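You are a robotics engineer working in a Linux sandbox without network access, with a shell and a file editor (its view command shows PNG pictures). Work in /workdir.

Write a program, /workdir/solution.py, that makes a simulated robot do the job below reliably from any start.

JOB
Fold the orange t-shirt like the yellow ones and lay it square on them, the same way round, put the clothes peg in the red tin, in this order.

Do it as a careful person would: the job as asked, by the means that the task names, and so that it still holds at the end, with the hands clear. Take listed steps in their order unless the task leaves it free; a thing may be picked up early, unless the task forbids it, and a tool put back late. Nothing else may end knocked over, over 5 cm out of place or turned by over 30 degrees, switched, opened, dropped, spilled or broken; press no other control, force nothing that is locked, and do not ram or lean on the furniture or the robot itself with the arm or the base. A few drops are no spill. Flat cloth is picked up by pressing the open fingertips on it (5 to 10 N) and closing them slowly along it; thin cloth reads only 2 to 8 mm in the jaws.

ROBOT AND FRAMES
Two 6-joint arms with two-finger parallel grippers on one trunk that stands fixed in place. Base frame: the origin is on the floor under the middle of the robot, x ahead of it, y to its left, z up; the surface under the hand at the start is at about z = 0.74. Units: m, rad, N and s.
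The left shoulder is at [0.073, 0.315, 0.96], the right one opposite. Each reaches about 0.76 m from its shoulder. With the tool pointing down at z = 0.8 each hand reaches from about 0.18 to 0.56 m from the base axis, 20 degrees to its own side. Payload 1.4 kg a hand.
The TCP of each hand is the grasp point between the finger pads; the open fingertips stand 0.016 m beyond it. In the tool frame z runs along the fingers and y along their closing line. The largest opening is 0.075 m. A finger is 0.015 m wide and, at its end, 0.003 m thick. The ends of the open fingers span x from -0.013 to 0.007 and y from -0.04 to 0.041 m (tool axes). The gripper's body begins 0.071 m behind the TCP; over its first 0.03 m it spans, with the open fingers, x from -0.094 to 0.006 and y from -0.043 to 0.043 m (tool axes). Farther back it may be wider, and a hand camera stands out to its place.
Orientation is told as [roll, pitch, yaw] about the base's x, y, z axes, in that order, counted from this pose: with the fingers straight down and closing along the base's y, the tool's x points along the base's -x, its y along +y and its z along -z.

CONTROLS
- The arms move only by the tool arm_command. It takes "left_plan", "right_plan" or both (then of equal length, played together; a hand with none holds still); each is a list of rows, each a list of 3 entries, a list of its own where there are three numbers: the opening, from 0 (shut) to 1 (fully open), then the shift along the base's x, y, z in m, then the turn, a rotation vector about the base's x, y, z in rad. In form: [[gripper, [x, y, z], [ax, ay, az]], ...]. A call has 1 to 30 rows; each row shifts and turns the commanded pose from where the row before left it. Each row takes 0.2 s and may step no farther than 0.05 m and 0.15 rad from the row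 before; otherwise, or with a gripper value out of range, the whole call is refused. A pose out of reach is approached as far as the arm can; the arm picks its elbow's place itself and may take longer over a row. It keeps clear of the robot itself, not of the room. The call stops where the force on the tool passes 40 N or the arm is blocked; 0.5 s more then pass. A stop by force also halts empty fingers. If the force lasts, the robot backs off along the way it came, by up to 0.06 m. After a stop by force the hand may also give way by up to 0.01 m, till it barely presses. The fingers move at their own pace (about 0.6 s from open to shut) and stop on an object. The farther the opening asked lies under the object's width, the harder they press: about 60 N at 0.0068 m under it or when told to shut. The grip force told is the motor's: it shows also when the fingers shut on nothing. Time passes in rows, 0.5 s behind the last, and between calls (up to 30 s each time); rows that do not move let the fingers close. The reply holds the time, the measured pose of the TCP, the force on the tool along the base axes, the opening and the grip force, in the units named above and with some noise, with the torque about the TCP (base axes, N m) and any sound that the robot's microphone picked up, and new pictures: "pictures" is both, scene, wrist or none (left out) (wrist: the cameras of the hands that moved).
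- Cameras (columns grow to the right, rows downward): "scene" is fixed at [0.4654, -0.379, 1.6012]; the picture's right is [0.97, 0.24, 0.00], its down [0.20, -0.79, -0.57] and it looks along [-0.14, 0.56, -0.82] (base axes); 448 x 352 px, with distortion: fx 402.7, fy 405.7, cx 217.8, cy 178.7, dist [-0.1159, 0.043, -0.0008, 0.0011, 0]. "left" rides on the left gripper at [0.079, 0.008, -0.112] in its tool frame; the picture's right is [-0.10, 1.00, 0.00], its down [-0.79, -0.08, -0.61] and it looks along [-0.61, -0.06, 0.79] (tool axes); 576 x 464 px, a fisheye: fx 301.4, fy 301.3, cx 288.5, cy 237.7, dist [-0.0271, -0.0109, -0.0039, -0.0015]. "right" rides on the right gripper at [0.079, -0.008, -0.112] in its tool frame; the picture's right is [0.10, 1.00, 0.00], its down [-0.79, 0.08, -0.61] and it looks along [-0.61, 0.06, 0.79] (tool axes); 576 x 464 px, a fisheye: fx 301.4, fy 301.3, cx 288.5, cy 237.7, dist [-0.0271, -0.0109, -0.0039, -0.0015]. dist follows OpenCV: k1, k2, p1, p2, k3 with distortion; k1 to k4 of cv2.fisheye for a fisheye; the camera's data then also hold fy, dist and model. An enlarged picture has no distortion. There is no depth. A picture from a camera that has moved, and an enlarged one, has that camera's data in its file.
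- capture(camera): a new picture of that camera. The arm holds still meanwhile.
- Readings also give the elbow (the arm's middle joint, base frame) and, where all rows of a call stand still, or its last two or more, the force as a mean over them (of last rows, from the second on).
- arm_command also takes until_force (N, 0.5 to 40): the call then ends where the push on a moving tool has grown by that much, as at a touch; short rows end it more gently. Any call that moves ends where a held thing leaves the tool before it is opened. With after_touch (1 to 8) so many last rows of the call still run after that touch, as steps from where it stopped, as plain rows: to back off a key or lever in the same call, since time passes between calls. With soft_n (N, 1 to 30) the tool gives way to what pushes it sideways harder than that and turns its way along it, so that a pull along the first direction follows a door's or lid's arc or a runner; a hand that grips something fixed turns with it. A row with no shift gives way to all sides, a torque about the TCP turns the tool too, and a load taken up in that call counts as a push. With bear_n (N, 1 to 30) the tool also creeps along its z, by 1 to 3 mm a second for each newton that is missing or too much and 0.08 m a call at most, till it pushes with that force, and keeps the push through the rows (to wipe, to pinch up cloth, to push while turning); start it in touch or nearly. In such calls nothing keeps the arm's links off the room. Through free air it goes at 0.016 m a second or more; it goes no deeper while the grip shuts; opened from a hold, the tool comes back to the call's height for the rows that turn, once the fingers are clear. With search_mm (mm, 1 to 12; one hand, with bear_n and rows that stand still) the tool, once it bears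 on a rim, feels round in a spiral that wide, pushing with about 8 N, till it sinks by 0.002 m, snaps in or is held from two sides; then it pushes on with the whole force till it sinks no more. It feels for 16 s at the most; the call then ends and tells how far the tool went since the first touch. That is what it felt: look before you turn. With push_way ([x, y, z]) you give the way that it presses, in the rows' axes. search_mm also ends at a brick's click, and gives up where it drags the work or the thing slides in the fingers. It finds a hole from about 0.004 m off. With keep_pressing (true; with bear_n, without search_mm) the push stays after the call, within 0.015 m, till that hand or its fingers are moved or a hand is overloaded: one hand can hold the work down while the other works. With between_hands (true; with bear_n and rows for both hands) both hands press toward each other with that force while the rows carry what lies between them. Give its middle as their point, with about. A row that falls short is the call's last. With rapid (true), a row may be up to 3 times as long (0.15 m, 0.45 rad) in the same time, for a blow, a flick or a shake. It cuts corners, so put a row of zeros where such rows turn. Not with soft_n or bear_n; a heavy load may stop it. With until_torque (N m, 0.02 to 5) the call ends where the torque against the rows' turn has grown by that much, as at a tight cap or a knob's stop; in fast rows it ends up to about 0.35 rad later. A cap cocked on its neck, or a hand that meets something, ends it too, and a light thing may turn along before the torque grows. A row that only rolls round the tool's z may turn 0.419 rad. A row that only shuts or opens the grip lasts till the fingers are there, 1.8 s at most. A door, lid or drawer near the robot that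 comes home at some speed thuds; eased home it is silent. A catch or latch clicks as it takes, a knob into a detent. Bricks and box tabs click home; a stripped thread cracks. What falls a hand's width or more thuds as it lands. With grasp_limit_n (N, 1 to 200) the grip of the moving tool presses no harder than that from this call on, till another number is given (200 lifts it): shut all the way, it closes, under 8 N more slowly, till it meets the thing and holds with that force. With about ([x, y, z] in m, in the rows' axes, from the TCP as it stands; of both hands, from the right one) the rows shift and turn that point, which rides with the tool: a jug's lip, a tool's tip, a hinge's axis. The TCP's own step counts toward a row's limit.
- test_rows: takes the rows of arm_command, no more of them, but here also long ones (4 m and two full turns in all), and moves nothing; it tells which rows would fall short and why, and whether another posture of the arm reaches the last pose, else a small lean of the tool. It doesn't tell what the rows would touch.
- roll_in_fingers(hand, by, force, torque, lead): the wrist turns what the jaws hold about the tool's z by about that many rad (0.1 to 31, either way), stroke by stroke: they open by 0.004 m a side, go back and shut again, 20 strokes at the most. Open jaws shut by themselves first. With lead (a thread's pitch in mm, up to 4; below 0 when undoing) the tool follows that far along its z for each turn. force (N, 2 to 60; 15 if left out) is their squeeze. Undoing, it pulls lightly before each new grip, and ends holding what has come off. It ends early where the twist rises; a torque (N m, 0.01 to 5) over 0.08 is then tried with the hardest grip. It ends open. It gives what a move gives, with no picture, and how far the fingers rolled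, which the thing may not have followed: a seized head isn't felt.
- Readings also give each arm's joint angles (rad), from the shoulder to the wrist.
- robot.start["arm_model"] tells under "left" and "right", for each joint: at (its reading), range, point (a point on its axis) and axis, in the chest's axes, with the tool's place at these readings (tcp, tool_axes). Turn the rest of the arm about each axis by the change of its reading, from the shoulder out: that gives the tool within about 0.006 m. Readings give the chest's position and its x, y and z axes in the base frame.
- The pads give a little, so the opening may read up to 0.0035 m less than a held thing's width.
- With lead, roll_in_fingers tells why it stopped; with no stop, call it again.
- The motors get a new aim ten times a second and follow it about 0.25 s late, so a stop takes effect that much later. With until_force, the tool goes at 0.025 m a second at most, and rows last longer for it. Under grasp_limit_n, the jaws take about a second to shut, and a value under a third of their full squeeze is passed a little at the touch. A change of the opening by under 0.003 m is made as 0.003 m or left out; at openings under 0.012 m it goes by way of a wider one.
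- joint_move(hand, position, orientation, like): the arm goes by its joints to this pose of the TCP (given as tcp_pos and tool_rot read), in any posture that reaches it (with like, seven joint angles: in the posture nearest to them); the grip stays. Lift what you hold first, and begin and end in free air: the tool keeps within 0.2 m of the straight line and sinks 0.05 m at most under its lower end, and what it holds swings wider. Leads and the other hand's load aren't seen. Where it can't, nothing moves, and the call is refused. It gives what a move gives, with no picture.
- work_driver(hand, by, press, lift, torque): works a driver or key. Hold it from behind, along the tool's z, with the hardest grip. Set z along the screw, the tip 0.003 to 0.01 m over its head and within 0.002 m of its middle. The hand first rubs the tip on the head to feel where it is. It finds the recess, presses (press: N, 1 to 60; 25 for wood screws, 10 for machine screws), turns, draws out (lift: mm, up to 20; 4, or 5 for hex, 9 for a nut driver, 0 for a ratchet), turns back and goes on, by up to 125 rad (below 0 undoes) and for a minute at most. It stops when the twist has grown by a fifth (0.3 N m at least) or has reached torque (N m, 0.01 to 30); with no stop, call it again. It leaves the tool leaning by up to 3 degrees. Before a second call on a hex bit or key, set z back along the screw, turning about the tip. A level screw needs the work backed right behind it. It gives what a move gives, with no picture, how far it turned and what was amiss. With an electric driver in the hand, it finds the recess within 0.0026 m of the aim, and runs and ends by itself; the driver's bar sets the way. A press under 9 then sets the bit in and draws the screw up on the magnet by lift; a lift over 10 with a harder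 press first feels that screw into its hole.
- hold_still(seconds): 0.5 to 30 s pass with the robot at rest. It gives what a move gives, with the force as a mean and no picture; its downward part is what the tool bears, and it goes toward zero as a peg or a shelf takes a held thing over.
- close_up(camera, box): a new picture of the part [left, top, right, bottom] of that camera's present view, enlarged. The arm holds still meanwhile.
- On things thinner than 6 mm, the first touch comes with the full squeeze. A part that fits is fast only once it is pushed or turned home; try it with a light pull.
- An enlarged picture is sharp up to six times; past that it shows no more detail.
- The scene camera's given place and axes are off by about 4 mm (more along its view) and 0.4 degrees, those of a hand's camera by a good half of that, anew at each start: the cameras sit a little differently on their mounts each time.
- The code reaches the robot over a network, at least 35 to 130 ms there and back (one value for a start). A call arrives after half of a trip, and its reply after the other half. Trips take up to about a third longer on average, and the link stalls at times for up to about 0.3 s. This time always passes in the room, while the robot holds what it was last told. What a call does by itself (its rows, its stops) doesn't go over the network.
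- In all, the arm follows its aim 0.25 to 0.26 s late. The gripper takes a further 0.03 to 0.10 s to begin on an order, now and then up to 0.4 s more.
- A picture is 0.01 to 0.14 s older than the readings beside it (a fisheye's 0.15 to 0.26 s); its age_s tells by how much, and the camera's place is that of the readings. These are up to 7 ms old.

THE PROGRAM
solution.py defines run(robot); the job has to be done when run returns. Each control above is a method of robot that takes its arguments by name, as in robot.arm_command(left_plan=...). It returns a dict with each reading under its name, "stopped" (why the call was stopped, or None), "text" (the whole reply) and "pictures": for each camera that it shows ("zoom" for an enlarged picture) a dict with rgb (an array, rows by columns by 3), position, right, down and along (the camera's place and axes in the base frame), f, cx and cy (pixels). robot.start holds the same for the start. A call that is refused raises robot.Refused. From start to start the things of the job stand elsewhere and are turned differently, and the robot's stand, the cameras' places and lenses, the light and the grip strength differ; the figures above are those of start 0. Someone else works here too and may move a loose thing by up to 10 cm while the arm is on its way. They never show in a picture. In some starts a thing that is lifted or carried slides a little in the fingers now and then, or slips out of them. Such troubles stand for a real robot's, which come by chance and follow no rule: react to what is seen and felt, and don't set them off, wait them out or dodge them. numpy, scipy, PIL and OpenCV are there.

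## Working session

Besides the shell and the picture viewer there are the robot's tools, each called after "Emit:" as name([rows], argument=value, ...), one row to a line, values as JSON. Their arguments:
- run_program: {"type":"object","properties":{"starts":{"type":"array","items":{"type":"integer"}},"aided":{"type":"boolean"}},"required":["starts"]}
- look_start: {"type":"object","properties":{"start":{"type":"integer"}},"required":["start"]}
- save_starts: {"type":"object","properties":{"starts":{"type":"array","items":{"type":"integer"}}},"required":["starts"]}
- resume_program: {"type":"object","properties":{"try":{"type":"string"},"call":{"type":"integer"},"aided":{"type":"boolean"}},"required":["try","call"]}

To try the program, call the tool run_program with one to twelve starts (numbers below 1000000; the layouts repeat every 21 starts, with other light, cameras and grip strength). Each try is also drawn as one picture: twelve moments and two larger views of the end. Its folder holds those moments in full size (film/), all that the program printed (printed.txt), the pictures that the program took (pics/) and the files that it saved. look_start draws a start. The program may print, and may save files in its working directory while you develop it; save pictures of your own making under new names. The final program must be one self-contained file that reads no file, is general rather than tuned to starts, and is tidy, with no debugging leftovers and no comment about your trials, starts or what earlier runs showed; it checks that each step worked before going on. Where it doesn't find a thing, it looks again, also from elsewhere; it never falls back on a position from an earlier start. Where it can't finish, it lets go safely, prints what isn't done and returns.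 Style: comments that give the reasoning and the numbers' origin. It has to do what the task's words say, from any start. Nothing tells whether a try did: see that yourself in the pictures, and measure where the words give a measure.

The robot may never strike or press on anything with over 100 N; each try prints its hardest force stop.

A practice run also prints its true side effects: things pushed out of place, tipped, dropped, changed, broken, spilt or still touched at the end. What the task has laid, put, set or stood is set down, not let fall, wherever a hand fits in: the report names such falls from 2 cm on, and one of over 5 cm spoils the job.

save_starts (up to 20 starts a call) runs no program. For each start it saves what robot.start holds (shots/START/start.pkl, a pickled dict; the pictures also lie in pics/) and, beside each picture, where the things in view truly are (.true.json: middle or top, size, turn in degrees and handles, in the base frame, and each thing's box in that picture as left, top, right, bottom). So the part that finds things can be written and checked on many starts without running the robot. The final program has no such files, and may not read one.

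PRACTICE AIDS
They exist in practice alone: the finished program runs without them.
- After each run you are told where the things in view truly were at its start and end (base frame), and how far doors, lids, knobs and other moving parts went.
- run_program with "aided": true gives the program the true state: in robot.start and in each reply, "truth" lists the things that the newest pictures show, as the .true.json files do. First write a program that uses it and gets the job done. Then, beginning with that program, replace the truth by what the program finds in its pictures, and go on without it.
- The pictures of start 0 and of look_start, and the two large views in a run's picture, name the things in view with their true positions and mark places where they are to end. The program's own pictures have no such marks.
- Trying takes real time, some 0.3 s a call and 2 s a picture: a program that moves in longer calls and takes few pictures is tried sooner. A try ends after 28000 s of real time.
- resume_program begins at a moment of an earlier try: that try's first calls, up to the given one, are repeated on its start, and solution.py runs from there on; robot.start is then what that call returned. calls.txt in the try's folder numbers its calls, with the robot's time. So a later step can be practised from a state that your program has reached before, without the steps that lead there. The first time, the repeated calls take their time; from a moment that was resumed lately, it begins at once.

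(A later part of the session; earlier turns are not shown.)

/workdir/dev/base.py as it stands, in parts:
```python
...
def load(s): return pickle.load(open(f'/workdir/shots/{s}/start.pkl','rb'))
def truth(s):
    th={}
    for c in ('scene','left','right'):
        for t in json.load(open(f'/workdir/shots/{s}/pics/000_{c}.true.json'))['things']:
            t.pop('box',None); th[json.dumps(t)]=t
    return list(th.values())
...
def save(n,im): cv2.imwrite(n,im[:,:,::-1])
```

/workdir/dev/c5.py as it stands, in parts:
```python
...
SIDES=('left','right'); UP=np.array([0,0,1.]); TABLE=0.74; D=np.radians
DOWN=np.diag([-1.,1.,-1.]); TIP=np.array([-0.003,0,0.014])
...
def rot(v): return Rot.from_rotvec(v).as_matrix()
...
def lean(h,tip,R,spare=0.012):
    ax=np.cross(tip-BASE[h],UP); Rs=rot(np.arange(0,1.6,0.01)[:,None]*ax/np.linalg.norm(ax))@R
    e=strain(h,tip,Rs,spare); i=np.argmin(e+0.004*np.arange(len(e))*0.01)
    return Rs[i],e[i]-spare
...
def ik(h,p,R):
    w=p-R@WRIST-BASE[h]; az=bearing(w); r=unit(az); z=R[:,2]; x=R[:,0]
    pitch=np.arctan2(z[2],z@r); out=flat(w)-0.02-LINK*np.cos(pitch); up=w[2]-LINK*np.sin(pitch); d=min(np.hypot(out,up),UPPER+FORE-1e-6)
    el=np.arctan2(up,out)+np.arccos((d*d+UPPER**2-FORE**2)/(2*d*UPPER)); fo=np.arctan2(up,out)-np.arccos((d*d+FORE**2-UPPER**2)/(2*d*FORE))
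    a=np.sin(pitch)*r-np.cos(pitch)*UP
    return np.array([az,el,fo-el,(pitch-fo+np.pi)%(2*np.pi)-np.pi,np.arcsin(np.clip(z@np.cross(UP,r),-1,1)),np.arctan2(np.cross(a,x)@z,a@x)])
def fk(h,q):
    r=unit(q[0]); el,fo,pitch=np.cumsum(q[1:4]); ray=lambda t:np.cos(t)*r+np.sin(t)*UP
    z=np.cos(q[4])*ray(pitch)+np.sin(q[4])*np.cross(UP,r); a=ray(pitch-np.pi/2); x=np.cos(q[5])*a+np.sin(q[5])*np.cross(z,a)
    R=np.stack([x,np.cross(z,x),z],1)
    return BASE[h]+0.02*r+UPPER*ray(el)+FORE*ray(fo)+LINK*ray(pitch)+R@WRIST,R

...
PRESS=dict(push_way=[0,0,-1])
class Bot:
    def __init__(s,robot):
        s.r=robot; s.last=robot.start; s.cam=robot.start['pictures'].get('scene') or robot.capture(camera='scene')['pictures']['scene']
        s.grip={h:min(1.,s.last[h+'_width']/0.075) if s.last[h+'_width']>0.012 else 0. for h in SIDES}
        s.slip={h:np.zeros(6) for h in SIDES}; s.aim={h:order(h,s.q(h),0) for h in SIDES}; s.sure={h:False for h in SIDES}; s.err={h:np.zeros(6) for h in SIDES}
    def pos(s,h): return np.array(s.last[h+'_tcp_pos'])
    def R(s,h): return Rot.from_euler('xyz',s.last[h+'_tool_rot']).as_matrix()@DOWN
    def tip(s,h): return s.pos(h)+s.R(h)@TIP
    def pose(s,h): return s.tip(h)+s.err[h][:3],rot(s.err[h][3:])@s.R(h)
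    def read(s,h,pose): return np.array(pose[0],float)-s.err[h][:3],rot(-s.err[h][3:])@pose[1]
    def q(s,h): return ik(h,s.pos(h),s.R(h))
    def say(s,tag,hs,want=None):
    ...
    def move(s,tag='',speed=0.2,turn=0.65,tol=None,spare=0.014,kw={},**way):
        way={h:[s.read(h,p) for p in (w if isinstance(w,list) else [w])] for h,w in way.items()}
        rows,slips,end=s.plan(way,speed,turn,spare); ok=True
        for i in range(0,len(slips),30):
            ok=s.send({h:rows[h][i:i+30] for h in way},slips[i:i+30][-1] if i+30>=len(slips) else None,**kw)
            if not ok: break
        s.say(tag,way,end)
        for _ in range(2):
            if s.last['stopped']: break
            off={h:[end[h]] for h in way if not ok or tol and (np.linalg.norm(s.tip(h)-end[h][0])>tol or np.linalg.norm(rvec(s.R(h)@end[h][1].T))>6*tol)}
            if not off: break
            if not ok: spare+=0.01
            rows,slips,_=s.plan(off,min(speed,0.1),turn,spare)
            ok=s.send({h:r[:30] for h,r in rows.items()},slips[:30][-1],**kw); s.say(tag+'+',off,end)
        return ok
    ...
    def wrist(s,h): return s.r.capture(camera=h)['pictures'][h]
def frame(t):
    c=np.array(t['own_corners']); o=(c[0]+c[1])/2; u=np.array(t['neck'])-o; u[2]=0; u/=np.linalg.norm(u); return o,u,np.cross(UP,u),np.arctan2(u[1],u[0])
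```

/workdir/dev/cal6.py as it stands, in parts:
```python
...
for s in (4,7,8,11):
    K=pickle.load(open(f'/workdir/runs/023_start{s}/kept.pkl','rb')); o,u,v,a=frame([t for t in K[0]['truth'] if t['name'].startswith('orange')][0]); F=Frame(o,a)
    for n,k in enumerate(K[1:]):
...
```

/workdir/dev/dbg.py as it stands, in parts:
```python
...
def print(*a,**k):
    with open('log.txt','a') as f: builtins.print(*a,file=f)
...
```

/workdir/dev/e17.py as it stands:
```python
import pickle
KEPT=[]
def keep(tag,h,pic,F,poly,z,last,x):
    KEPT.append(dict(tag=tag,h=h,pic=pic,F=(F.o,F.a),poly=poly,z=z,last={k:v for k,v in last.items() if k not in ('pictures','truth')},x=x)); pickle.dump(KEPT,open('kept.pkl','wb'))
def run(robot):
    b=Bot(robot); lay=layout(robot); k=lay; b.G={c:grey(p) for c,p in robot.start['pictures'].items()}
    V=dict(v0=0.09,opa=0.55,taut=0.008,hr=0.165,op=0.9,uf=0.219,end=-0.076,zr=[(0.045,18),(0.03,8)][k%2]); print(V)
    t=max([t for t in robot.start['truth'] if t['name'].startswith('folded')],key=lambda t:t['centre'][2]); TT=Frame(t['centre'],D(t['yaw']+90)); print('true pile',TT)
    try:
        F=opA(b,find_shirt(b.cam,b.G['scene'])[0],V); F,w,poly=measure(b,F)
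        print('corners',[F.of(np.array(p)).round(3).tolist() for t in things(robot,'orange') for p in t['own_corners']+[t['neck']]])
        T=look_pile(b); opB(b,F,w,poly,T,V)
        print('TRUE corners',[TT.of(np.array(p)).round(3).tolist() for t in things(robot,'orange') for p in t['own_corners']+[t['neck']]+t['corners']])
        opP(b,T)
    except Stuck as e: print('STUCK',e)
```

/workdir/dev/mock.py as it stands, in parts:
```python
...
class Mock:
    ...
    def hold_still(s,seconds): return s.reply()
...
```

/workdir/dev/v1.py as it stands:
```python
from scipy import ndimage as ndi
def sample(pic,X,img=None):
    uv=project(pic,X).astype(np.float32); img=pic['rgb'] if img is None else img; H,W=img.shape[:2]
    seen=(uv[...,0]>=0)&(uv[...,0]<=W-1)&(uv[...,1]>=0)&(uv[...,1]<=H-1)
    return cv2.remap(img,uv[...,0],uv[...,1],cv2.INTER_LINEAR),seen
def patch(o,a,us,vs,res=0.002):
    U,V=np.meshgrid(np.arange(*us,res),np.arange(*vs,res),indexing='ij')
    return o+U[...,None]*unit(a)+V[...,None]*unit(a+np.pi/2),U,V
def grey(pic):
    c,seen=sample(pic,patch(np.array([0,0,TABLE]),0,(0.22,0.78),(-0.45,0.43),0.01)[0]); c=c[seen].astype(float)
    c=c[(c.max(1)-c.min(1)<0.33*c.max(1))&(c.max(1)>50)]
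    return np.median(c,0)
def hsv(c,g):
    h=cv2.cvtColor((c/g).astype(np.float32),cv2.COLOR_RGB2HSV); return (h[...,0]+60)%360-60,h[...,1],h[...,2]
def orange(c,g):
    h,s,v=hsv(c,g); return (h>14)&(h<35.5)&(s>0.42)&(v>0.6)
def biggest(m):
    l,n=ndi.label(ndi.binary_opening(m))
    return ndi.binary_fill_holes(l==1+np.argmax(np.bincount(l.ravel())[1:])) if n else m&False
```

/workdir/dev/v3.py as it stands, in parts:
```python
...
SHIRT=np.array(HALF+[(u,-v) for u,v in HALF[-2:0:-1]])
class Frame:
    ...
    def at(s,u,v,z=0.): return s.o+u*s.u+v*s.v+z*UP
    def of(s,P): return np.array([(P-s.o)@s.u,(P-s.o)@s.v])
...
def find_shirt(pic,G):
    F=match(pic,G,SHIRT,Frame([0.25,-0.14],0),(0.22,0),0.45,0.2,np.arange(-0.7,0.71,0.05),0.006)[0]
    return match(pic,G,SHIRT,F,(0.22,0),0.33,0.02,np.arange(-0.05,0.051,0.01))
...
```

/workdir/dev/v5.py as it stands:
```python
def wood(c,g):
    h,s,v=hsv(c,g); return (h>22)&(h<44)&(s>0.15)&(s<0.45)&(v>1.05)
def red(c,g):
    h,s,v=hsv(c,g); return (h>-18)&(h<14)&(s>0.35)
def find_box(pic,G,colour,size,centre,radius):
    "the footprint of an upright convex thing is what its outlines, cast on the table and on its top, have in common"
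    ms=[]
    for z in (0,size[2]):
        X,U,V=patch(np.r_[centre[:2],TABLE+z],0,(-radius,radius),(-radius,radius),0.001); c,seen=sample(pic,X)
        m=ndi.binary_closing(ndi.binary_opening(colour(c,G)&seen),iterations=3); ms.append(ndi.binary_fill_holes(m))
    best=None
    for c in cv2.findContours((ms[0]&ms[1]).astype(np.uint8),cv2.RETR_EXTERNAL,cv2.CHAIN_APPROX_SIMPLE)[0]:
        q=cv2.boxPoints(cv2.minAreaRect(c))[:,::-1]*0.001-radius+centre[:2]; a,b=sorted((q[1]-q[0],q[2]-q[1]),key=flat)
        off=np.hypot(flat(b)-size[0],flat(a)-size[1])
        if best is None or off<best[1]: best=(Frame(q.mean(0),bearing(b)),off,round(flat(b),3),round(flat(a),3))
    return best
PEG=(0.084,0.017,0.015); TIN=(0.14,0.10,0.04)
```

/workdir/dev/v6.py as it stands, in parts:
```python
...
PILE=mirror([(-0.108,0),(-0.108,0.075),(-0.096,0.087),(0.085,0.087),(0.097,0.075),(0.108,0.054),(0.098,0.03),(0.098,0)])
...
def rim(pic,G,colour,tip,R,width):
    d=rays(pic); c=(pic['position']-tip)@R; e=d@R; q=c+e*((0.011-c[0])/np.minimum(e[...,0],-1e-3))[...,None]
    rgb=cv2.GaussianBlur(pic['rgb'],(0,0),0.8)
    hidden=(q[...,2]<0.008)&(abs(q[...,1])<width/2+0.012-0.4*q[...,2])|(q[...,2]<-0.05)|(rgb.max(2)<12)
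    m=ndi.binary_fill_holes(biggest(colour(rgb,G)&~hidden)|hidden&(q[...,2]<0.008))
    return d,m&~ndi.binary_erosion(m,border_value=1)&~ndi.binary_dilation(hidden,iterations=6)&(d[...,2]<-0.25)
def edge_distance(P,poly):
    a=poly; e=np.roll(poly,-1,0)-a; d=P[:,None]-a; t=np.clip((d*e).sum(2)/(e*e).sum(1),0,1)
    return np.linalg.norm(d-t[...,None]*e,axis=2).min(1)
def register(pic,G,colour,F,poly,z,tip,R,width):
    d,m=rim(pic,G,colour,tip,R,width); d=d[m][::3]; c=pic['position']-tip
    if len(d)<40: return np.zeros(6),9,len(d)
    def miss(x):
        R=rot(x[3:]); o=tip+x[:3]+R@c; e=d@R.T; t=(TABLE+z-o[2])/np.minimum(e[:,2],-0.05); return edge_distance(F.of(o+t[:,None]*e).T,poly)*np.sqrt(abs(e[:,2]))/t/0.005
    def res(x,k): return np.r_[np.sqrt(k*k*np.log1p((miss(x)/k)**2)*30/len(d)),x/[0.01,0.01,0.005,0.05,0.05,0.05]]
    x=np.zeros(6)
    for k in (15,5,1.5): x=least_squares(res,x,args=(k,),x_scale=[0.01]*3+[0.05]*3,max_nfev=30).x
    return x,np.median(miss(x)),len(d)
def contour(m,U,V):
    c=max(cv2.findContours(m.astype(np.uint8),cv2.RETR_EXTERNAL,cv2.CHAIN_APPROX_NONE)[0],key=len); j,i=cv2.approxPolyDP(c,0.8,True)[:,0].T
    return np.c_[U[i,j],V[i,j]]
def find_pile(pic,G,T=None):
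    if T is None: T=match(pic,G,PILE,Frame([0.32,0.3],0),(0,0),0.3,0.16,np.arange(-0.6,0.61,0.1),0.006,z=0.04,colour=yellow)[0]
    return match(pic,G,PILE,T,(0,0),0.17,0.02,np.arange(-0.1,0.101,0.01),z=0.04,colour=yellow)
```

```bash
cd /workdir/dev; python3 - <<'EOF'
s=open('c5.py').read()
s=s.replace("s.err={h:np.zeros(6) for h in SIDES}","s.cal={h:np.zeros(12) for h in SIDES}")
a=s.index("    def pose(s,h)"); z=s.index("    def q(s,h)")
s=s[:a]+"""    def pose(s,h): p,R=fk(h,s.q(h)+s.cal[h][:6]); return p+R@TIP,R
    def read(s,h,pose,spare=0.014):
        P=np.array(pose[0],float); R=lean(h,P,pose[1],spare)[0]; p,R=fk(h,ik(h,P-R@TIP,R)-s.cal[h][:6]); return p+R@TIP,R
    def shot(s,h):
        s.last=s.r.hold_still(seconds=0.7); return dict(s.wrist(h),hand=h,q=s.q(h),width=s.last[h+'_width'])
    def look(s,h): return placed(s.shot(h),s.cal[h])
"""+s[z:]
s=s.replace("way={h:[s.read(h,p) for p in","way={h:[s.read(h,p,spare) for p in")
s=s.replace("class Bot:","""def placed(pic,cal):
    p0,R0=fk(pic['hand'],pic['q']); p,R=fk(pic['hand'],pic['q']+cal[:6]); turn=R@rot(cal[9:])@R0.T
    return dict(pic,position=p+R@(R0.T@(pic['position']-p0)+cal[6:9]),**{k:turn@pic[k] for k in ('right','down','along')})
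class Bot:""")
open('c6.py','w').write(s)
v=open('v6.py').read()
a=v.index("def register"); z=v.index("def contour")
v=v[:a]+'''SPREAD=np.r_[D([0.45,0.7,0.8,1.3,1.3,2.3]),[0.002]*3,[0.004]*3]
def calibrate(shots,F):
    views=[]
    for pic in shots:
        p,R=fk(pic['hand'],pic['q']); d,m=rim(pic,grey(pic),pale_orange,p+R@TIP,R,pic['width']); d=d[m&(d[...,2]<-0.4)][::6]
        if len(d)>15: views.append((pic,d@np.array([pic['right'],pic['down'],pic['along']]).T))
    def unpack(x): return {'left':x[:12]*SPREAD,'right':x[12:24]*SPREAD},Frame(F.at(*x[24:26]*0.01),F.a+x[26]*0.02)
    def misses(x):
        cal,S=unpack(x); out=[]
        for pic,d in views:
            pic=placed(pic,cal[pic['hand']]); o=pic['position']; e=d@np.array([pic['right'],pic['down'],pic['along']]); steep=np.maximum(-e[:,2],0.1); t=(o[2]-TABLE-0.003)/steep
            out.append(edge_distance(S.of(o+t[:,None]*e).T,SHIRT)*steep/np.hypot(0.001,0.0025*t))
        return out
    def cost(x,k): return np.concatenate([x]+[k*np.sqrt(np.log1p((m/k)**2)*15/len(m)) for m in misses(x)])
    x=np.zeros(27)
    for k in (20,6,2): x=least_squares(cost,x,args=(k,),max_nfev=25).x
    return (*unpack(x),[np.median(m) for m in misses(x)])
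'''+v[z:]
open('v7.py','w').write(v)
EOF
cat > cal9.py <<'EOF'
import pickle,time
from base import load,truth,save
from c6 import *
for f in ('v1','v3','v7'): exec(open(f+'.py').read())
ims=[]
for s in (4,7,8,11):
    K=pickle.load(open(f'/workdir/runs/023_start{s}/kept.pkl','rb')); o,u,v,a=frame([t for t in K[0]['truth'] if t['name'].startswith('orange')][0]); F=Frame(o,a)
    sh=[dict(k['pic'],hand=k['h'],width=0.015,q=ik(k['h'],np.array(k['last'][k['h']+'_tcp_pos']),Rot.from_euler('xyz',k['last'][k['h']+'_tool_rot']).as_matrix()@DOWN)) for k in K[1:] if k['kind']=='B']
    F0=find_shirt(K[0]['scene'],grey(K[0]['scene']))[0]; t0=time.time(); cal,S,m=calibrate([sh[i] for i in (1,5,7,9,14,19,22,25,26,29)],F0)
    print(s,round(time.time()-t0,1),F,F0,S,np.round(m,2),[np.degrees(c[:6]).round(1).tolist() for c in cal.values()])
    t=max([t for t in truth(s) if t['name'].startswith('folded')],key=lambda t:t['centre'][2]); T=Frame(t['centre'],D(t['yaw']+90)); row=[]
    for i in (15,16):
        p=placed(sh[i],cal['left']); Q,ar,mm=find_pile(p,grey(p)); print('   pile',(T.of(Q.o)*1e3).round(),((Q.o-T.o)*1e3).round(),round(np.degrees(Q.a-T.a),1),round(ar,4),round(mm,4))
        im=sample(p,patch(T.at(0,0,0.04),T.a,(-0.15,0.15),(-0.13,0.13),0.0008)[0])[0][::-1,::-1].copy(); cv2.polylines(im,[(([0.15,0.13]-PILE)/0.0008)[:,::-1].astype(np.int32)],True,(255,0,0)); row.append(im)
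    ims.append(np.vstack(row))
save('o.png',np.hstack(ims))
EOF
python3 cal9.py | sed 's/  */ /g'
```

```text
4 2.6 F(0.264,-0.139,10.2) F(0.255,-0.138,10.3) F(0.262,-0.137,10.4) [0.57 0.54 0.59 0.77 0.54 1.08 0.37 0.45 0.61 1.13] [[0.1, -0.3, 0.2, -0.6, 2.0, -1.5], [-0.1, 0.4, -0.7, 1.5, 0.3, -1.5]]
 pile [-1. 3.] [-1. 3. 0.] 3.2 0.0344 0.0023
 pile [-9. 10.] [-9. 10. 0.] -0.9 0.0328 0.0015
7 2.4 F(0.229,-0.149,-2.0) F(0.228,-0.152,-1.1) F(0.216,-0.149,-2.2) [0.41 0.58 0.7 0.42 0.46 0.89 0.54 0.43 0.58 0.44] [[-0.0, -0.2, 0.0, -1.8, 0.6, 0.6], [-0.5, -0.3, 0.1, -2.0, 0.4, -2.7]]
 pile [-9. 7.] [-10. 6. 0.] 0.3 0.0345 0.0019
 pile [-9. 7.] [-10. 6. 0.] 0.3 0.0345 0.0019
8 2.5 F(0.227,-0.152,3.0) F(0.221,-0.159,3.4) F(0.220,-0.151,2.5) [0.21 0.58 0.48 0.84 0.37 0.91 0.35 0.57 0.38 0.66] [[0.5, -0.8, 0.7, -0.4, -1.3, 1.4], [-0.4, -0.2, 0.2, -0.6, -1.3, 2.3]]
 pile [-3. 3.] [-3. 3. 0.] 0.3 0.0347 0.0018
 pile [-9. 7.] [-9. 8. 0.] -0.3 0.0332 0.0013
11 2.5 F(0.291,-0.252,23.8) F(0.289,-0.262,24.6) F(0.290,-0.253,23.5) [0.22 0.55 0.33 0.69 0.35 1.06 0.53 0.5 0.46 0.73] [[0.0, -0.9, 1.1, 0.8, 0.5, 0.0], [-0.3, -0.3, 0.3, 1.0, 0.3, -5.0]]
 pile [6. 3.] [6. 3. 0.] 0.7 0.0349 0.0017
 pile [1. 6.] [1. 6. 0.] 0.7 0.0274 0.0009
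```

View /workdir/dev/o.png

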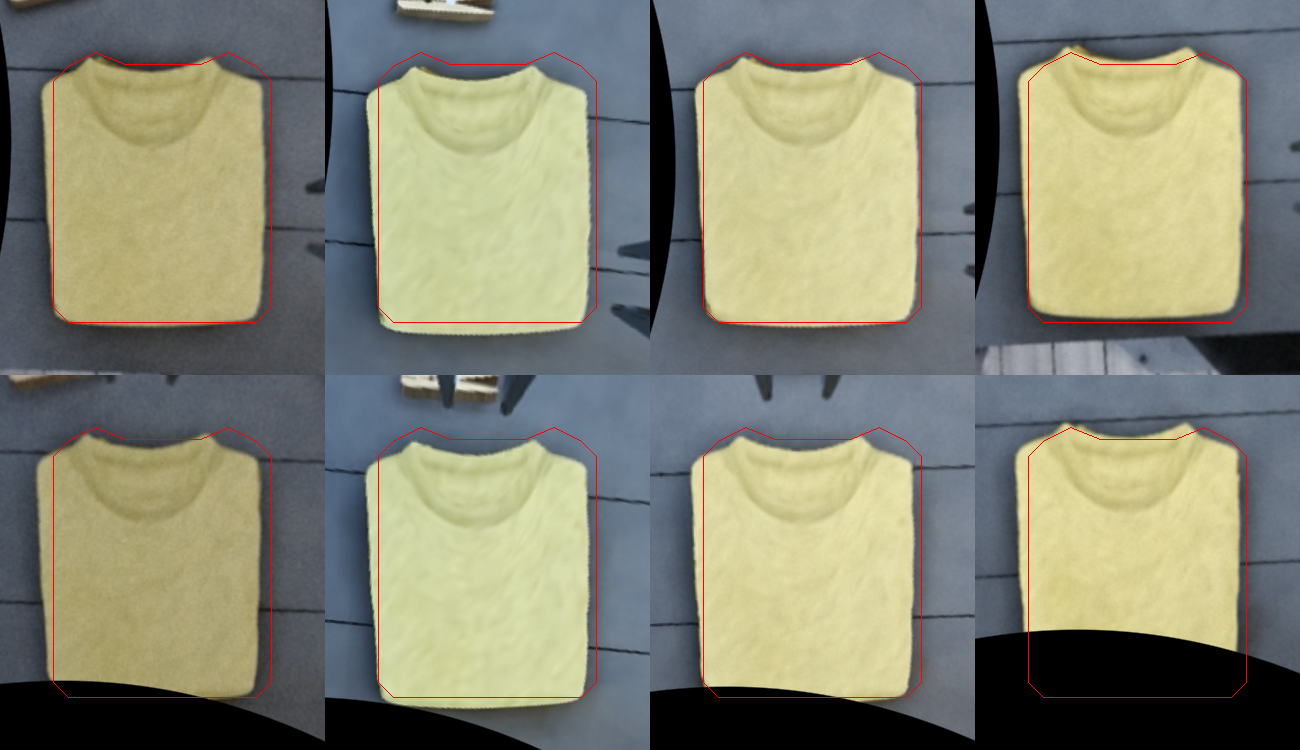

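```bash
cd /workdir/dev && wc -l c6.py dbg.py v1.py v3.py v7.py v5.py s6a.py s6.py e17.py && cat c6.py
```

```text
  146 c6.py
    6 dbg.py
   19 v1.py
   43 v3.py
   44 v7.py
   17 v5.py
   32 s6a.py
  120 s6.py
   15 e17.py
  442 total
import numpy as np, cv2
from scipy.spatial.transform import Rotation as Rot
SIDES=('left','right'); UP=np.array([0,0,1.]); TABLE=0.74; D=np.radians
DOWN=np.diag([-1.,1.,-1.]); TIP=np.array([-0.003,0,0.014])
BASE={'left':np.array([0.06,0.3,0.96]),'right':np.array([0.06,-0.3,0.96])}
def rot(v): return Rot.from_rotvec(v).as_matrix()
def rvec(R): return Rot.from_matrix(R).as_rotvec()
def tool(yaw=0.,pitch=0.,roll=0.): return rot([0,0,yaw])@rot([0,-pitch,0])@rot([roll,0,0])@DOWN
def unit(a): return np.array([np.cos(a),np.sin(a),0.])
def slerp(A,B,t): return rot(t*rvec(B@A.T))@A
def bearing(d): return np.arctan2(d[1],d[0])
def flat(d): return np.hypot(d[0],d[1])
def joints(h,tip,R):
    w=tip-R@(TIP+[0.044,0,0.1663])-BASE[h]; z=R[...,2]; x=R[...,0]
    az=np.arctan2(w[...,1],w[...,0]); c,s=np.cos(az),np.sin(az)
    zr=z[...,0]*c+z[...,1]*s; pitch=np.arctan2(z[...,2],zr); q5=np.arcsin(np.clip(z[...,1]*c-z[...,0]*s,-1,1))
    r=np.hypot(w[...,0],w[...,1])-0.02-0.074*np.cos(pitch); up=w[...,2]-0.074*np.sin(pitch); d=np.hypot(r,up)
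    q4=np.arctan2(up,r)-np.arccos(np.clip((d*d+0.2522**2-0.264**2)/(2*d*0.2522),-1,1))-0.24-pitch
    a=np.stack([np.sin(pitch)*c,np.sin(pitch)*s,-np.cos(pitch)],-1)
    q6=np.arctan2((np.cross(a,x)*z).sum(-1),(a*x).sum(-1))
    return d,q4,q5,q6
def strain(h,tip,R,spare):
    d,q4,q5,q6=joints(h,tip,R)
    return np.maximum.reduce([d-0.516+spare,0.1+spare-d,0.1*(abs(q4)-1.54)+spare,0.1*(abs(q5)-1.54)+spare,0.1*(abs(q6)-2.06)+spare,0*d])
def lean(h,tip,R,spare=0.012):
    ax=np.cross(tip-BASE[h],UP); Rs=rot(np.arange(0,1.6,0.01)[:,None]*ax/np.linalg.norm(ax))@R
    e=strain(h,tip,Rs,spare); i=np.argmin(e+0.004*np.arange(len(e))*0.01)
    return Rs[i],e[i]-spare
def project(p,X):
    d=np.asarray(X,float)-p['position']
    x,y,z=d@p['right'],d@p['down'],d@p['along']
    fy=p.get('fy',p['f'])
    if p.get('model')=='fisheye':
        r=np.hypot(x,y); t=np.arctan2(r,z); k=p['dist']
        td=t*(1+k[0]*t**2+k[1]*t**4+k[2]*t**6+k[3]*t**8); s=td/np.maximum(r,1e-9)
        u,v=x*s,y*s; ok=t<1.15
    else:
        ok=z>0.01; z=np.where(ok,z,1); u,v=x/z,y/z
        if 'dist' in p and p.get('model')=='radial':
            k1,k2,p1,p2,k3=p['dist']; r2=u*u+v*v; ok=ok&(r2<1.2); g=1+k1*r2+k2*r2**2+k3*r2**3
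            u,v=u*g+2*p1*u*v+p2*(r2+2*u*u), v*g+p1*(r2+2*v*v)+2*p2*u*v
    return np.stack([np.where(ok,p['f']*u+p['cx'],-1e4),np.where(ok,fy*v+p['cy'],-1e4)],-1)
WRIST=np.array([0.044,0,0.1663]); UPPER,FORE,LINK=0.264,0.2522,0.074
def ik(h,p,R):
    w=p-R@WRIST-BASE[h]; az=bearing(w); r=unit(az); z=R[:,2]; x=R[:,0]
    pitch=np.arctan2(z[2],z@r); out=flat(w)-0.02-LINK*np.cos(pitch); up=w[2]-LINK*np.sin(pitch); d=min(np.hypot(out,up),UPPER+FORE-1e-6)
    el=np.arctan2(up,out)+np.arccos((d*d+UPPER**2-FORE**2)/(2*d*UPPER)); fo=np.arctan2(up,out)-np.arccos((d*d+FORE**2-UPPER**2)/(2*d*FORE))
    a=np.sin(pitch)*r-np.cos(pitch)*UP
    return np.array([az,el,fo-el,(pitch-fo+np.pi)%(2*np.pi)-np.pi,np.arcsin(np.clip(z@np.cross(UP,r),-1,1)),np.arctan2(np.cross(a,x)@z,a@x)])
def fk(h,q):
    r=unit(q[0]); el,fo,pitch=np.cumsum(q[1:4]); ray=lambda t:np.cos(t)*r+np.sin(t)*UP
    z=np.cos(q[4])*ray(pitch)+np.sin(q[4])*np.cross(UP,r); a=ray(pitch-np.pi/2); x=np.cos(q[5])*a+np.sin(q[5])*np.cross(z,a)
    R=np.stack([x,np.cross(z,x),z],1)
    return BASE[h]+0.02*r+UPPER*ray(el)+FORE*ray(fo)+LINK*ray(pitch)+R@WRIST,R

def band(q): return np.array([0.006,0.016+0.016*np.cos(q[1]),0.017,0.0255,0.023,0.023])
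SAG=np.array([0,0.004,0.004,0,0,0])
def order(h,q,slip): return fk(h,q+SAG+band(q)*slip)
PRESS=dict(push_way=[0,0,-1])
def placed(pic,cal):
    p0,R0=fk(pic['hand'],pic['q']); p,R=fk(pic['hand'],pic['q']+cal[:6]); turn=R@rot(cal[9:])@R0.T
    return dict(pic,position=p+R@(R0.T@(pic['position']-p0)+cal[6:9]),**{k:turn@pic[k] for k in ('right','down','along')})
class Bot:
    def __init__(s,robot):
        s.r=robot; s.last=robot.start; s.cam=robot.start['pictures'].get('scene') or robot.capture(camera='scene')['pictures']['scene']
        s.grip={h:min(1.,s.last[h+'_width']/0.075) if s.last[h+'_width']>0.012 else 0. for h in SIDES}
        s.slip={h:np.zeros(6) for h in SIDES}; s.aim={h:order(h,s.q(h),0) for h in SIDES}; s.sure={h:False for h in SIDES}; s.cal={h:np.zeros(12) for h in SIDES}
    def pos(s,h): return np.array(s.last[h+'_tcp_pos'])
    def R(s,h): return Rot.from_euler('xyz',s.last[h+'_tool_rot']).as_matrix()@DOWN
    def tip(s,h): return s.pos(h)+s.R(h)@TIP
    def pose(s,h): p,R=fk(h,s.q(h)+s.cal[h][:6]); return p+R@TIP,R
    def read(s,h,pose,spare=0.014):
        P=np.array(pose[0],float); R=lean(h,P,pose[1],spare)[0]; p,R=fk(h,ik(h,P-R@TIP,R)-s.cal[h][:6]); return p+R@TIP,R
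    def shot(s,h):
        s.last=s.r.hold_still(seconds=0.7); return dict(s.wrist(h),hand=h,q=s.q(h),width=s.last[h+'_width'])
    def look(s,h): return placed(s.shot(h),s.cal[h])
    def q(s,h): return ik(h,s.pos(h),s.R(h))
    def say(s,tag,hs,want=None):
        L=s.last; mm=lambda x:(x*1000).round().astype(int).tolist()
        for h in hs:
            e='' if want is None else f"e={mm(s.tip(h)-want[h][0])} {np.degrees(rvec(s.R(h)@want[h][1].T)).round().astype(int).tolist()}"
            print(f"{L['time']:5.1f} {tag} {h[0]} {mm(s.tip(h))} r={np.degrees(L[h+'_tool_rot']).round().astype(int).tolist()} Fz={L[h+'_wrist_force'][2]} w={L[h+'_width']*1000:.1f}",e,L['stopped'] or '',*[f'!! {k[-20:]}: {v}' for k,v in L.items() if k.startswith(h+' ') and 'joints allow' not in k or 'sound' in k])
    def send(s,rows,slip=None,**kw):
        before={h:s.q(h) for h in rows}
        s.last=s.r.arm_command(**{h+'_plan':r for h,r in rows.items()},**kw)
        ok=not s.last['stopped'] and not any('out of reach' in k for k in s.last)
        for h in rows:
            s.grip[h]=rows[h][-1][0]; p,R=s.aim[h]; q=s.q(h)
            for _,d,t in rows[h]: p,R=p+d,rot(t)@R
            if 'bear_n' in kw:
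                s.slip[h]=np.clip((ik(h,s.pos(h)-0.02*UP,s.R(h))-q)/0.006,-1,1); p,R=order(h,q,s.slip[h]); s.aim[h]=(p-0.005*UP,R); s.sure[h]=False
            elif not ok: s.slip[h]=np.zeros(6); s.aim[h]=(s.pos(h),s.R(h)); s.sure[h]=False
            elif slip:
                s.slip[h]=slip[h]; p2,R2=order(h,q,slip[h]); k=0.6 if s.sure[h] else 1.; s.aim[h]=(p+k*(p2-p),slerp(R,R2,k)); s.sure[h]=True
            else: s.aim[h]=(p,R)
        return ok
    def plan(s,way,speed,turn,spare):
        hs=list(way); cur={h:(s.tip(h),s.R(h)) for h in hs}; q={h:s.q(h) for h in hs}; slip=dict(s.slip); aim=dict(s.aim); rows={h:[] for h in hs}; slips=[]
        for i in range(len(way[hs[0]])):
            end={h:(np.array(way[h][i][0],float),lean(h,np.array(way[h][i][0],float),way[h][i][1],spare)[0]) for h in hs}
            n=int(max(1,np.ceil(max(max(np.linalg.norm(end[h][0]-cur[h][0])/speed,np.linalg.norm(rvec(end[h][1]@cur[h][1].T))/turn) for h in hs)/0.2)))
            for j in range(1,n+1):
                d={}
                for h in hs:
                    t=cur[h][0]+(end[h][0]-cur[h][0])*j/n
                    R,e=lean(h,t,slerp(cur[h][1],end[h][1],j/n),spare)
                    if e>0: print('  unreachable',h,t.round(3),round(e,3))
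                    q2=ik(h,t-R@TIP,R); slip[h]=np.clip(slip[h]+(q2-q[h])/0.006,-1,1); q[h]=q2
                    p,R=order(h,q2,slip[h]); d[h]=(p-aim[h][0],rvec(R@aim[h][1].T)); aim[h]=(p,R)
                m=int(np.ceil(max(max(np.linalg.norm(a)/0.049,np.linalg.norm(b)/0.148) for a,b in d.values())+1e-9))
                for h in hs: rows[h]+=[[s.grip[h],(d[h][0]/m).tolist(),(d[h][1]/m).tolist()]]*m
                slips+=[dict(slip)]*m
            cur=end
        return rows,slips,end
    def move(s,tag='',speed=0.2,turn=0.65,tol=None,spare=0.014,kw={},**way):
        way={h:[s.read(h,p,spare) for p in (w if isinstance(w,list) else [w])] for h,w in way.items()}
        rows,slips,end=s.plan(way,speed,turn,spare); ok=True
        for i in range(0,len(slips),30):
            ok=s.send({h:rows[h][i:i+30] for h in way},slips[i:i+30][-1] if i+30>=len(slips) else None,**kw)
            if not ok: break
        s.say(tag,way,end)
        for _ in range(2):
            if s.last['stopped']: break
            off={h:[end[h]] for h in way if not ok or tol and (np.linalg.norm(s.tip(h)-end[h][0])>tol or np.linalg.norm(rvec(s.R(h)@end[h][1].T))>6*tol)}
            if not off: break
            if not ok: spare+=0.01
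            rows,slips,_=s.plan(off,min(speed,0.1),turn,spare)
            ok=s.send({h:r[:30] for h,r in rows.items()},slips[:30][-1],**kw); s.say(tag+'+',off,end)
        return ok
    def jaws(s,seq,creep=0.,**kw):
        n=max(len(v) for v in seq.values())
        ok=s.send({h:[[float(g),[0,0,creep],[0,0,0]] for g in list(v)+[v[-1]]*(n-len(v))] for h,v in seq.items()},**kw); s.say('jaws',seq); return ok
    def touch(s,hs,n):
        for _ in range(3):
            z={h:s.tip(h)[2] for h in hs}
            s.jaws({h:[s.grip[h]]*4 for h in hs},bear_n=n,**PRESS)
            hs=[h for h in hs if s.last[h+'_wrist_force'][2]<0.55*n]
            if not hs: break
    def zoom(s,pts):
        p=s.cam; uv=project(p,np.array(pts,float)); H,W=p['rgb'].shape[:2]
        a=np.clip(uv.min(0),0,[W-20,H-20]); b=np.clip(uv.max(0),a+20,[W,H])
        return s.r.close_up(camera='scene',box=[int(a[0]),int(a[1]),int(b[0]),int(b[1])])['pictures']['zoom']
    def near(s,c,d=0.1): return s.zoom([np.array(c)+d*np.array([i,j,k]) for i in(-1,1) for j in(-1,1) for k in(-.2,.2)])
    def wrist(s,h): return s.r.capture(camera=h)['pictures'][h]
def frame(t):
    c=np.array(t['own_corners']); o=(c[0]+c[1])/2; u=np.array(t['neck'])-o; u[2]=0; u/=np.linalg.norm(u); return o,u,np.cross(UP,u),np.arctan2(u[1],u[0])
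```

```bash
cd /workdir/dev && cat dbg.py v1.py v3.py
```

```text
import builtins
def print(*a,**k):
    with open('log.txt','a') as f: builtins.print(*a,file=f)
def things(robot,name): return [t for t in robot.capture(camera='scene')['truth'] if t['name'].startswith(name)]
NECKS= [[0.661, -0.06], [0.698, -0.138], [0.635, -0.036], [0.613, -0.184], [0.692, -0.062], [0.645, -0.166], [0.653, -0.164], [0.663, -0.164], [0.661, -0.129], [0.631, -0.162], [0.632, -0.186], [0.688, -0.077], [0.626, -0.223], [0.764, -0.159], [0.64, -0.099], [0.63, -0.126], [0.654, -0.041], [0.704, -0.151], [0.619, -0.1], [0.702, -0.043], [0.639, -0.024]]
def layout(robot): return int(np.argmin(np.linalg.norm(np.array(NECKS)-[t for t in robot.start['truth'] if t['name'].startswith('orange')][0]['neck'][:2],axis=1)))
from scipy import ndimage as ndi
def sample(pic,X,img=None):
    uv=project(pic,X).astype(np.float32); img=pic['rgb'] if img is None else img; H,W=img.shape[:2]
    seen=(uv[...,0]>=0)&(uv[...,0]<=W-1)&(uv[...,1]>=0)&(uv[...,1]<=H-1)
    return cv2.remap(img,uv[...,0],uv[...,1],cv2.INTER_LINEAR),seen
def patch(o,a,us,vs,res=0.002):
    U,V=np.meshgrid(np.arange(*us,res),np.arange(*vs,res),indexing='ij')
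    return o+U[...,None]*unit(a)+V[...,None]*unit(a+np.pi/2),U,V
def grey(pic):
    c,seen=sample(pic,patch(np.array([0,0,TABLE]),0,(0.22,0.78),(-0.45,0.43),0.01)[0]); c=c[seen].astype(float)
    c=c[(c.max(1)-c.min(1)<0.33*c.max(1))&(c.max(1)>50)]
    return np.median(c,0)
def hsv(c,g):
    h=cv2.cvtColor((c/g).astype(np.float32),cv2.COLOR_RGB2HSV); return (h[...,0]+60)%360-60,h[...,1],h[...,2]
def orange(c,g):
    h,s,v=hsv(c,g); return (h>14)&(h<35.5)&(s>0.42)&(v>0.6)
def biggest(m):
    l,n=ndi.label(ndi.binary_opening(m))
    return ndi.binary_fill_holes(l==1+np.argmax(np.bincount(l.ravel())[1:])) if n else m&False
HALF=[(0,0),(0,0.167),(0.266,0.167),(0.248,0.203),(0.343,0.260),(0.412,0.147),(0.453,0.054),(0.439,0)]
SHIRT=np.array(HALF+[(u,-v) for u,v in HALF[-2:0:-1]])
class Frame:
    def __init__(s,o,a): s.o=np.array([o[0],o[1],TABLE]); s.a=a; s.u=unit(a); s.v=unit(a+np.pi/2)
    def at(s,u,v,z=0.): return s.o+u*s.u+v*s.v+z*UP
    def of(s,P): return np.array([(P-s.o)@s.u,(P-s.o)@s.v])
    def __repr__(s): return f'F({s.o[0]:.3f},{s.o[1]:.3f},{np.degrees(s.a):.1f})'
def evidence(pic,X,G,colour=orange):
    c,seen=sample(pic,X); h,s,v=hsv(c,G)
    m=colour(c,G); return seen*(m.astype(np.float32)-(~m&(v>0.5)&((s<0.3)|(colour!=orange))))
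def match(pic,G,shape,F,centre,radius,shift,turns=(0.,),res=0.002,z=0.003,pull=0.,colour=orange):
    n,m=int(radius/res),int(shift/res); big=np.zeros((2*(n+m)+1,)*2,np.float32)
    cv2.fillPoly(big,[(((shape-centre)/res+n+m)[:,::-1]*16).round().astype(np.int32)],1,shift=4)
    C=F.at(*centre,z); k=np.arange(-m,m+1)*res; best=None; span=(-n*res,(n+0.5)*res)
    for t in turns:
        X,U,V=patch(C,F.a+t,span,span,res); E=(evidence(pic,X,G,colour)*(np.hypot(U,V)<radius)).astype(np.float32)
        S=cv2.matchTemplate(big,E,cv2.TM_CCORR)*res**2-pull*(k[:,None]**2+k**2+(radius*t)**2)
        i,j=np.unravel_index(S.argmax(),S.shape)
        if best is None or S[i,j]>best[0]:
            inside=big[i:i+2*n+1,j:j+2*n+1]>0
            best=(S[i,j],Frame(Frame(C,F.a+t).at(-k[i]-centre[0],-k[j]-centre[1]),F.a+t),(E[inside]>0).sum()*res**2,((E[inside]<0).sum()+(E[~inside]>0).sum())*res**2)
    return best[1:]
def find_shirt(pic,G):
    F=match(pic,G,SHIRT,Frame([0.25,-0.14],0),(0.22,0),0.45,0.2,np.arange(-0.7,0.71,0.05),0.006)[0]
    return match(pic,G,SHIRT,F,(0.22,0),0.33,0.02,np.arange(-0.05,0.051,0.01))
def cloth(pic,G,F,us,vs,z):
    X,U,V=patch(F.at(0,0,z),F.a,us,vs); c,seen=sample(pic,X); return biggest(orange(c,G)&seen),seen,U,V
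def border(m,seen,A,B,span,sign):
    "line B=c0+c1*A along the mask's low (sign -1) or high side; A runs along axis 0"
    pts=[]
    for i in np.flatnonzero((A[:,0]>span[0])&(A[:,0]<span[1])&m.any(1)):
        j=np.flatnonzero(m[i])[0 if sign<0 else -1]
        if 1<j<m.shape[1]-2 and seen[i,j+2*sign]: pts.append((A[i,0],B[i,j]+sign*0.001))
    if len(pts)<10: return None
    a,b=np.array(pts).T; w=np.ones(len(a))
    for _ in range(6): c=np.polyfit(a,b,1,w=w); e=b-np.polyval(c,a); w=1/np.sqrt(1+(e/0.003)**2)
    return np.poly1d(c)
def outline(pic,G,F,r=0.2,z=0.012):
    m,seen,U,V=cloth(pic,G,F,(-r,r),(-r,r),z); P=np.stack([U[m],V[m]],1); ts=np.arange(-0.5,0.5,0.01)
    def ext(t): q=P@np.array([[np.cos(t),-np.sin(t)],[np.sin(t),np.cos(t)]]); return np.percentile(q,[1,99],axis=0)
    t=ts[np.argmin([np.prod(np.diff(ext(t),axis=0)) for t in ts])]; e=ext(t); size=(e[1]-e[0])/0.98
    F=Frame(Frame(F.o,F.a+t).at(*e.mean(0)),F.a+t); print('outline',F,size.round(3).tolist(),'fill',round(m.sum()*4e-6/np.prod(size),3))
    return F,size
```

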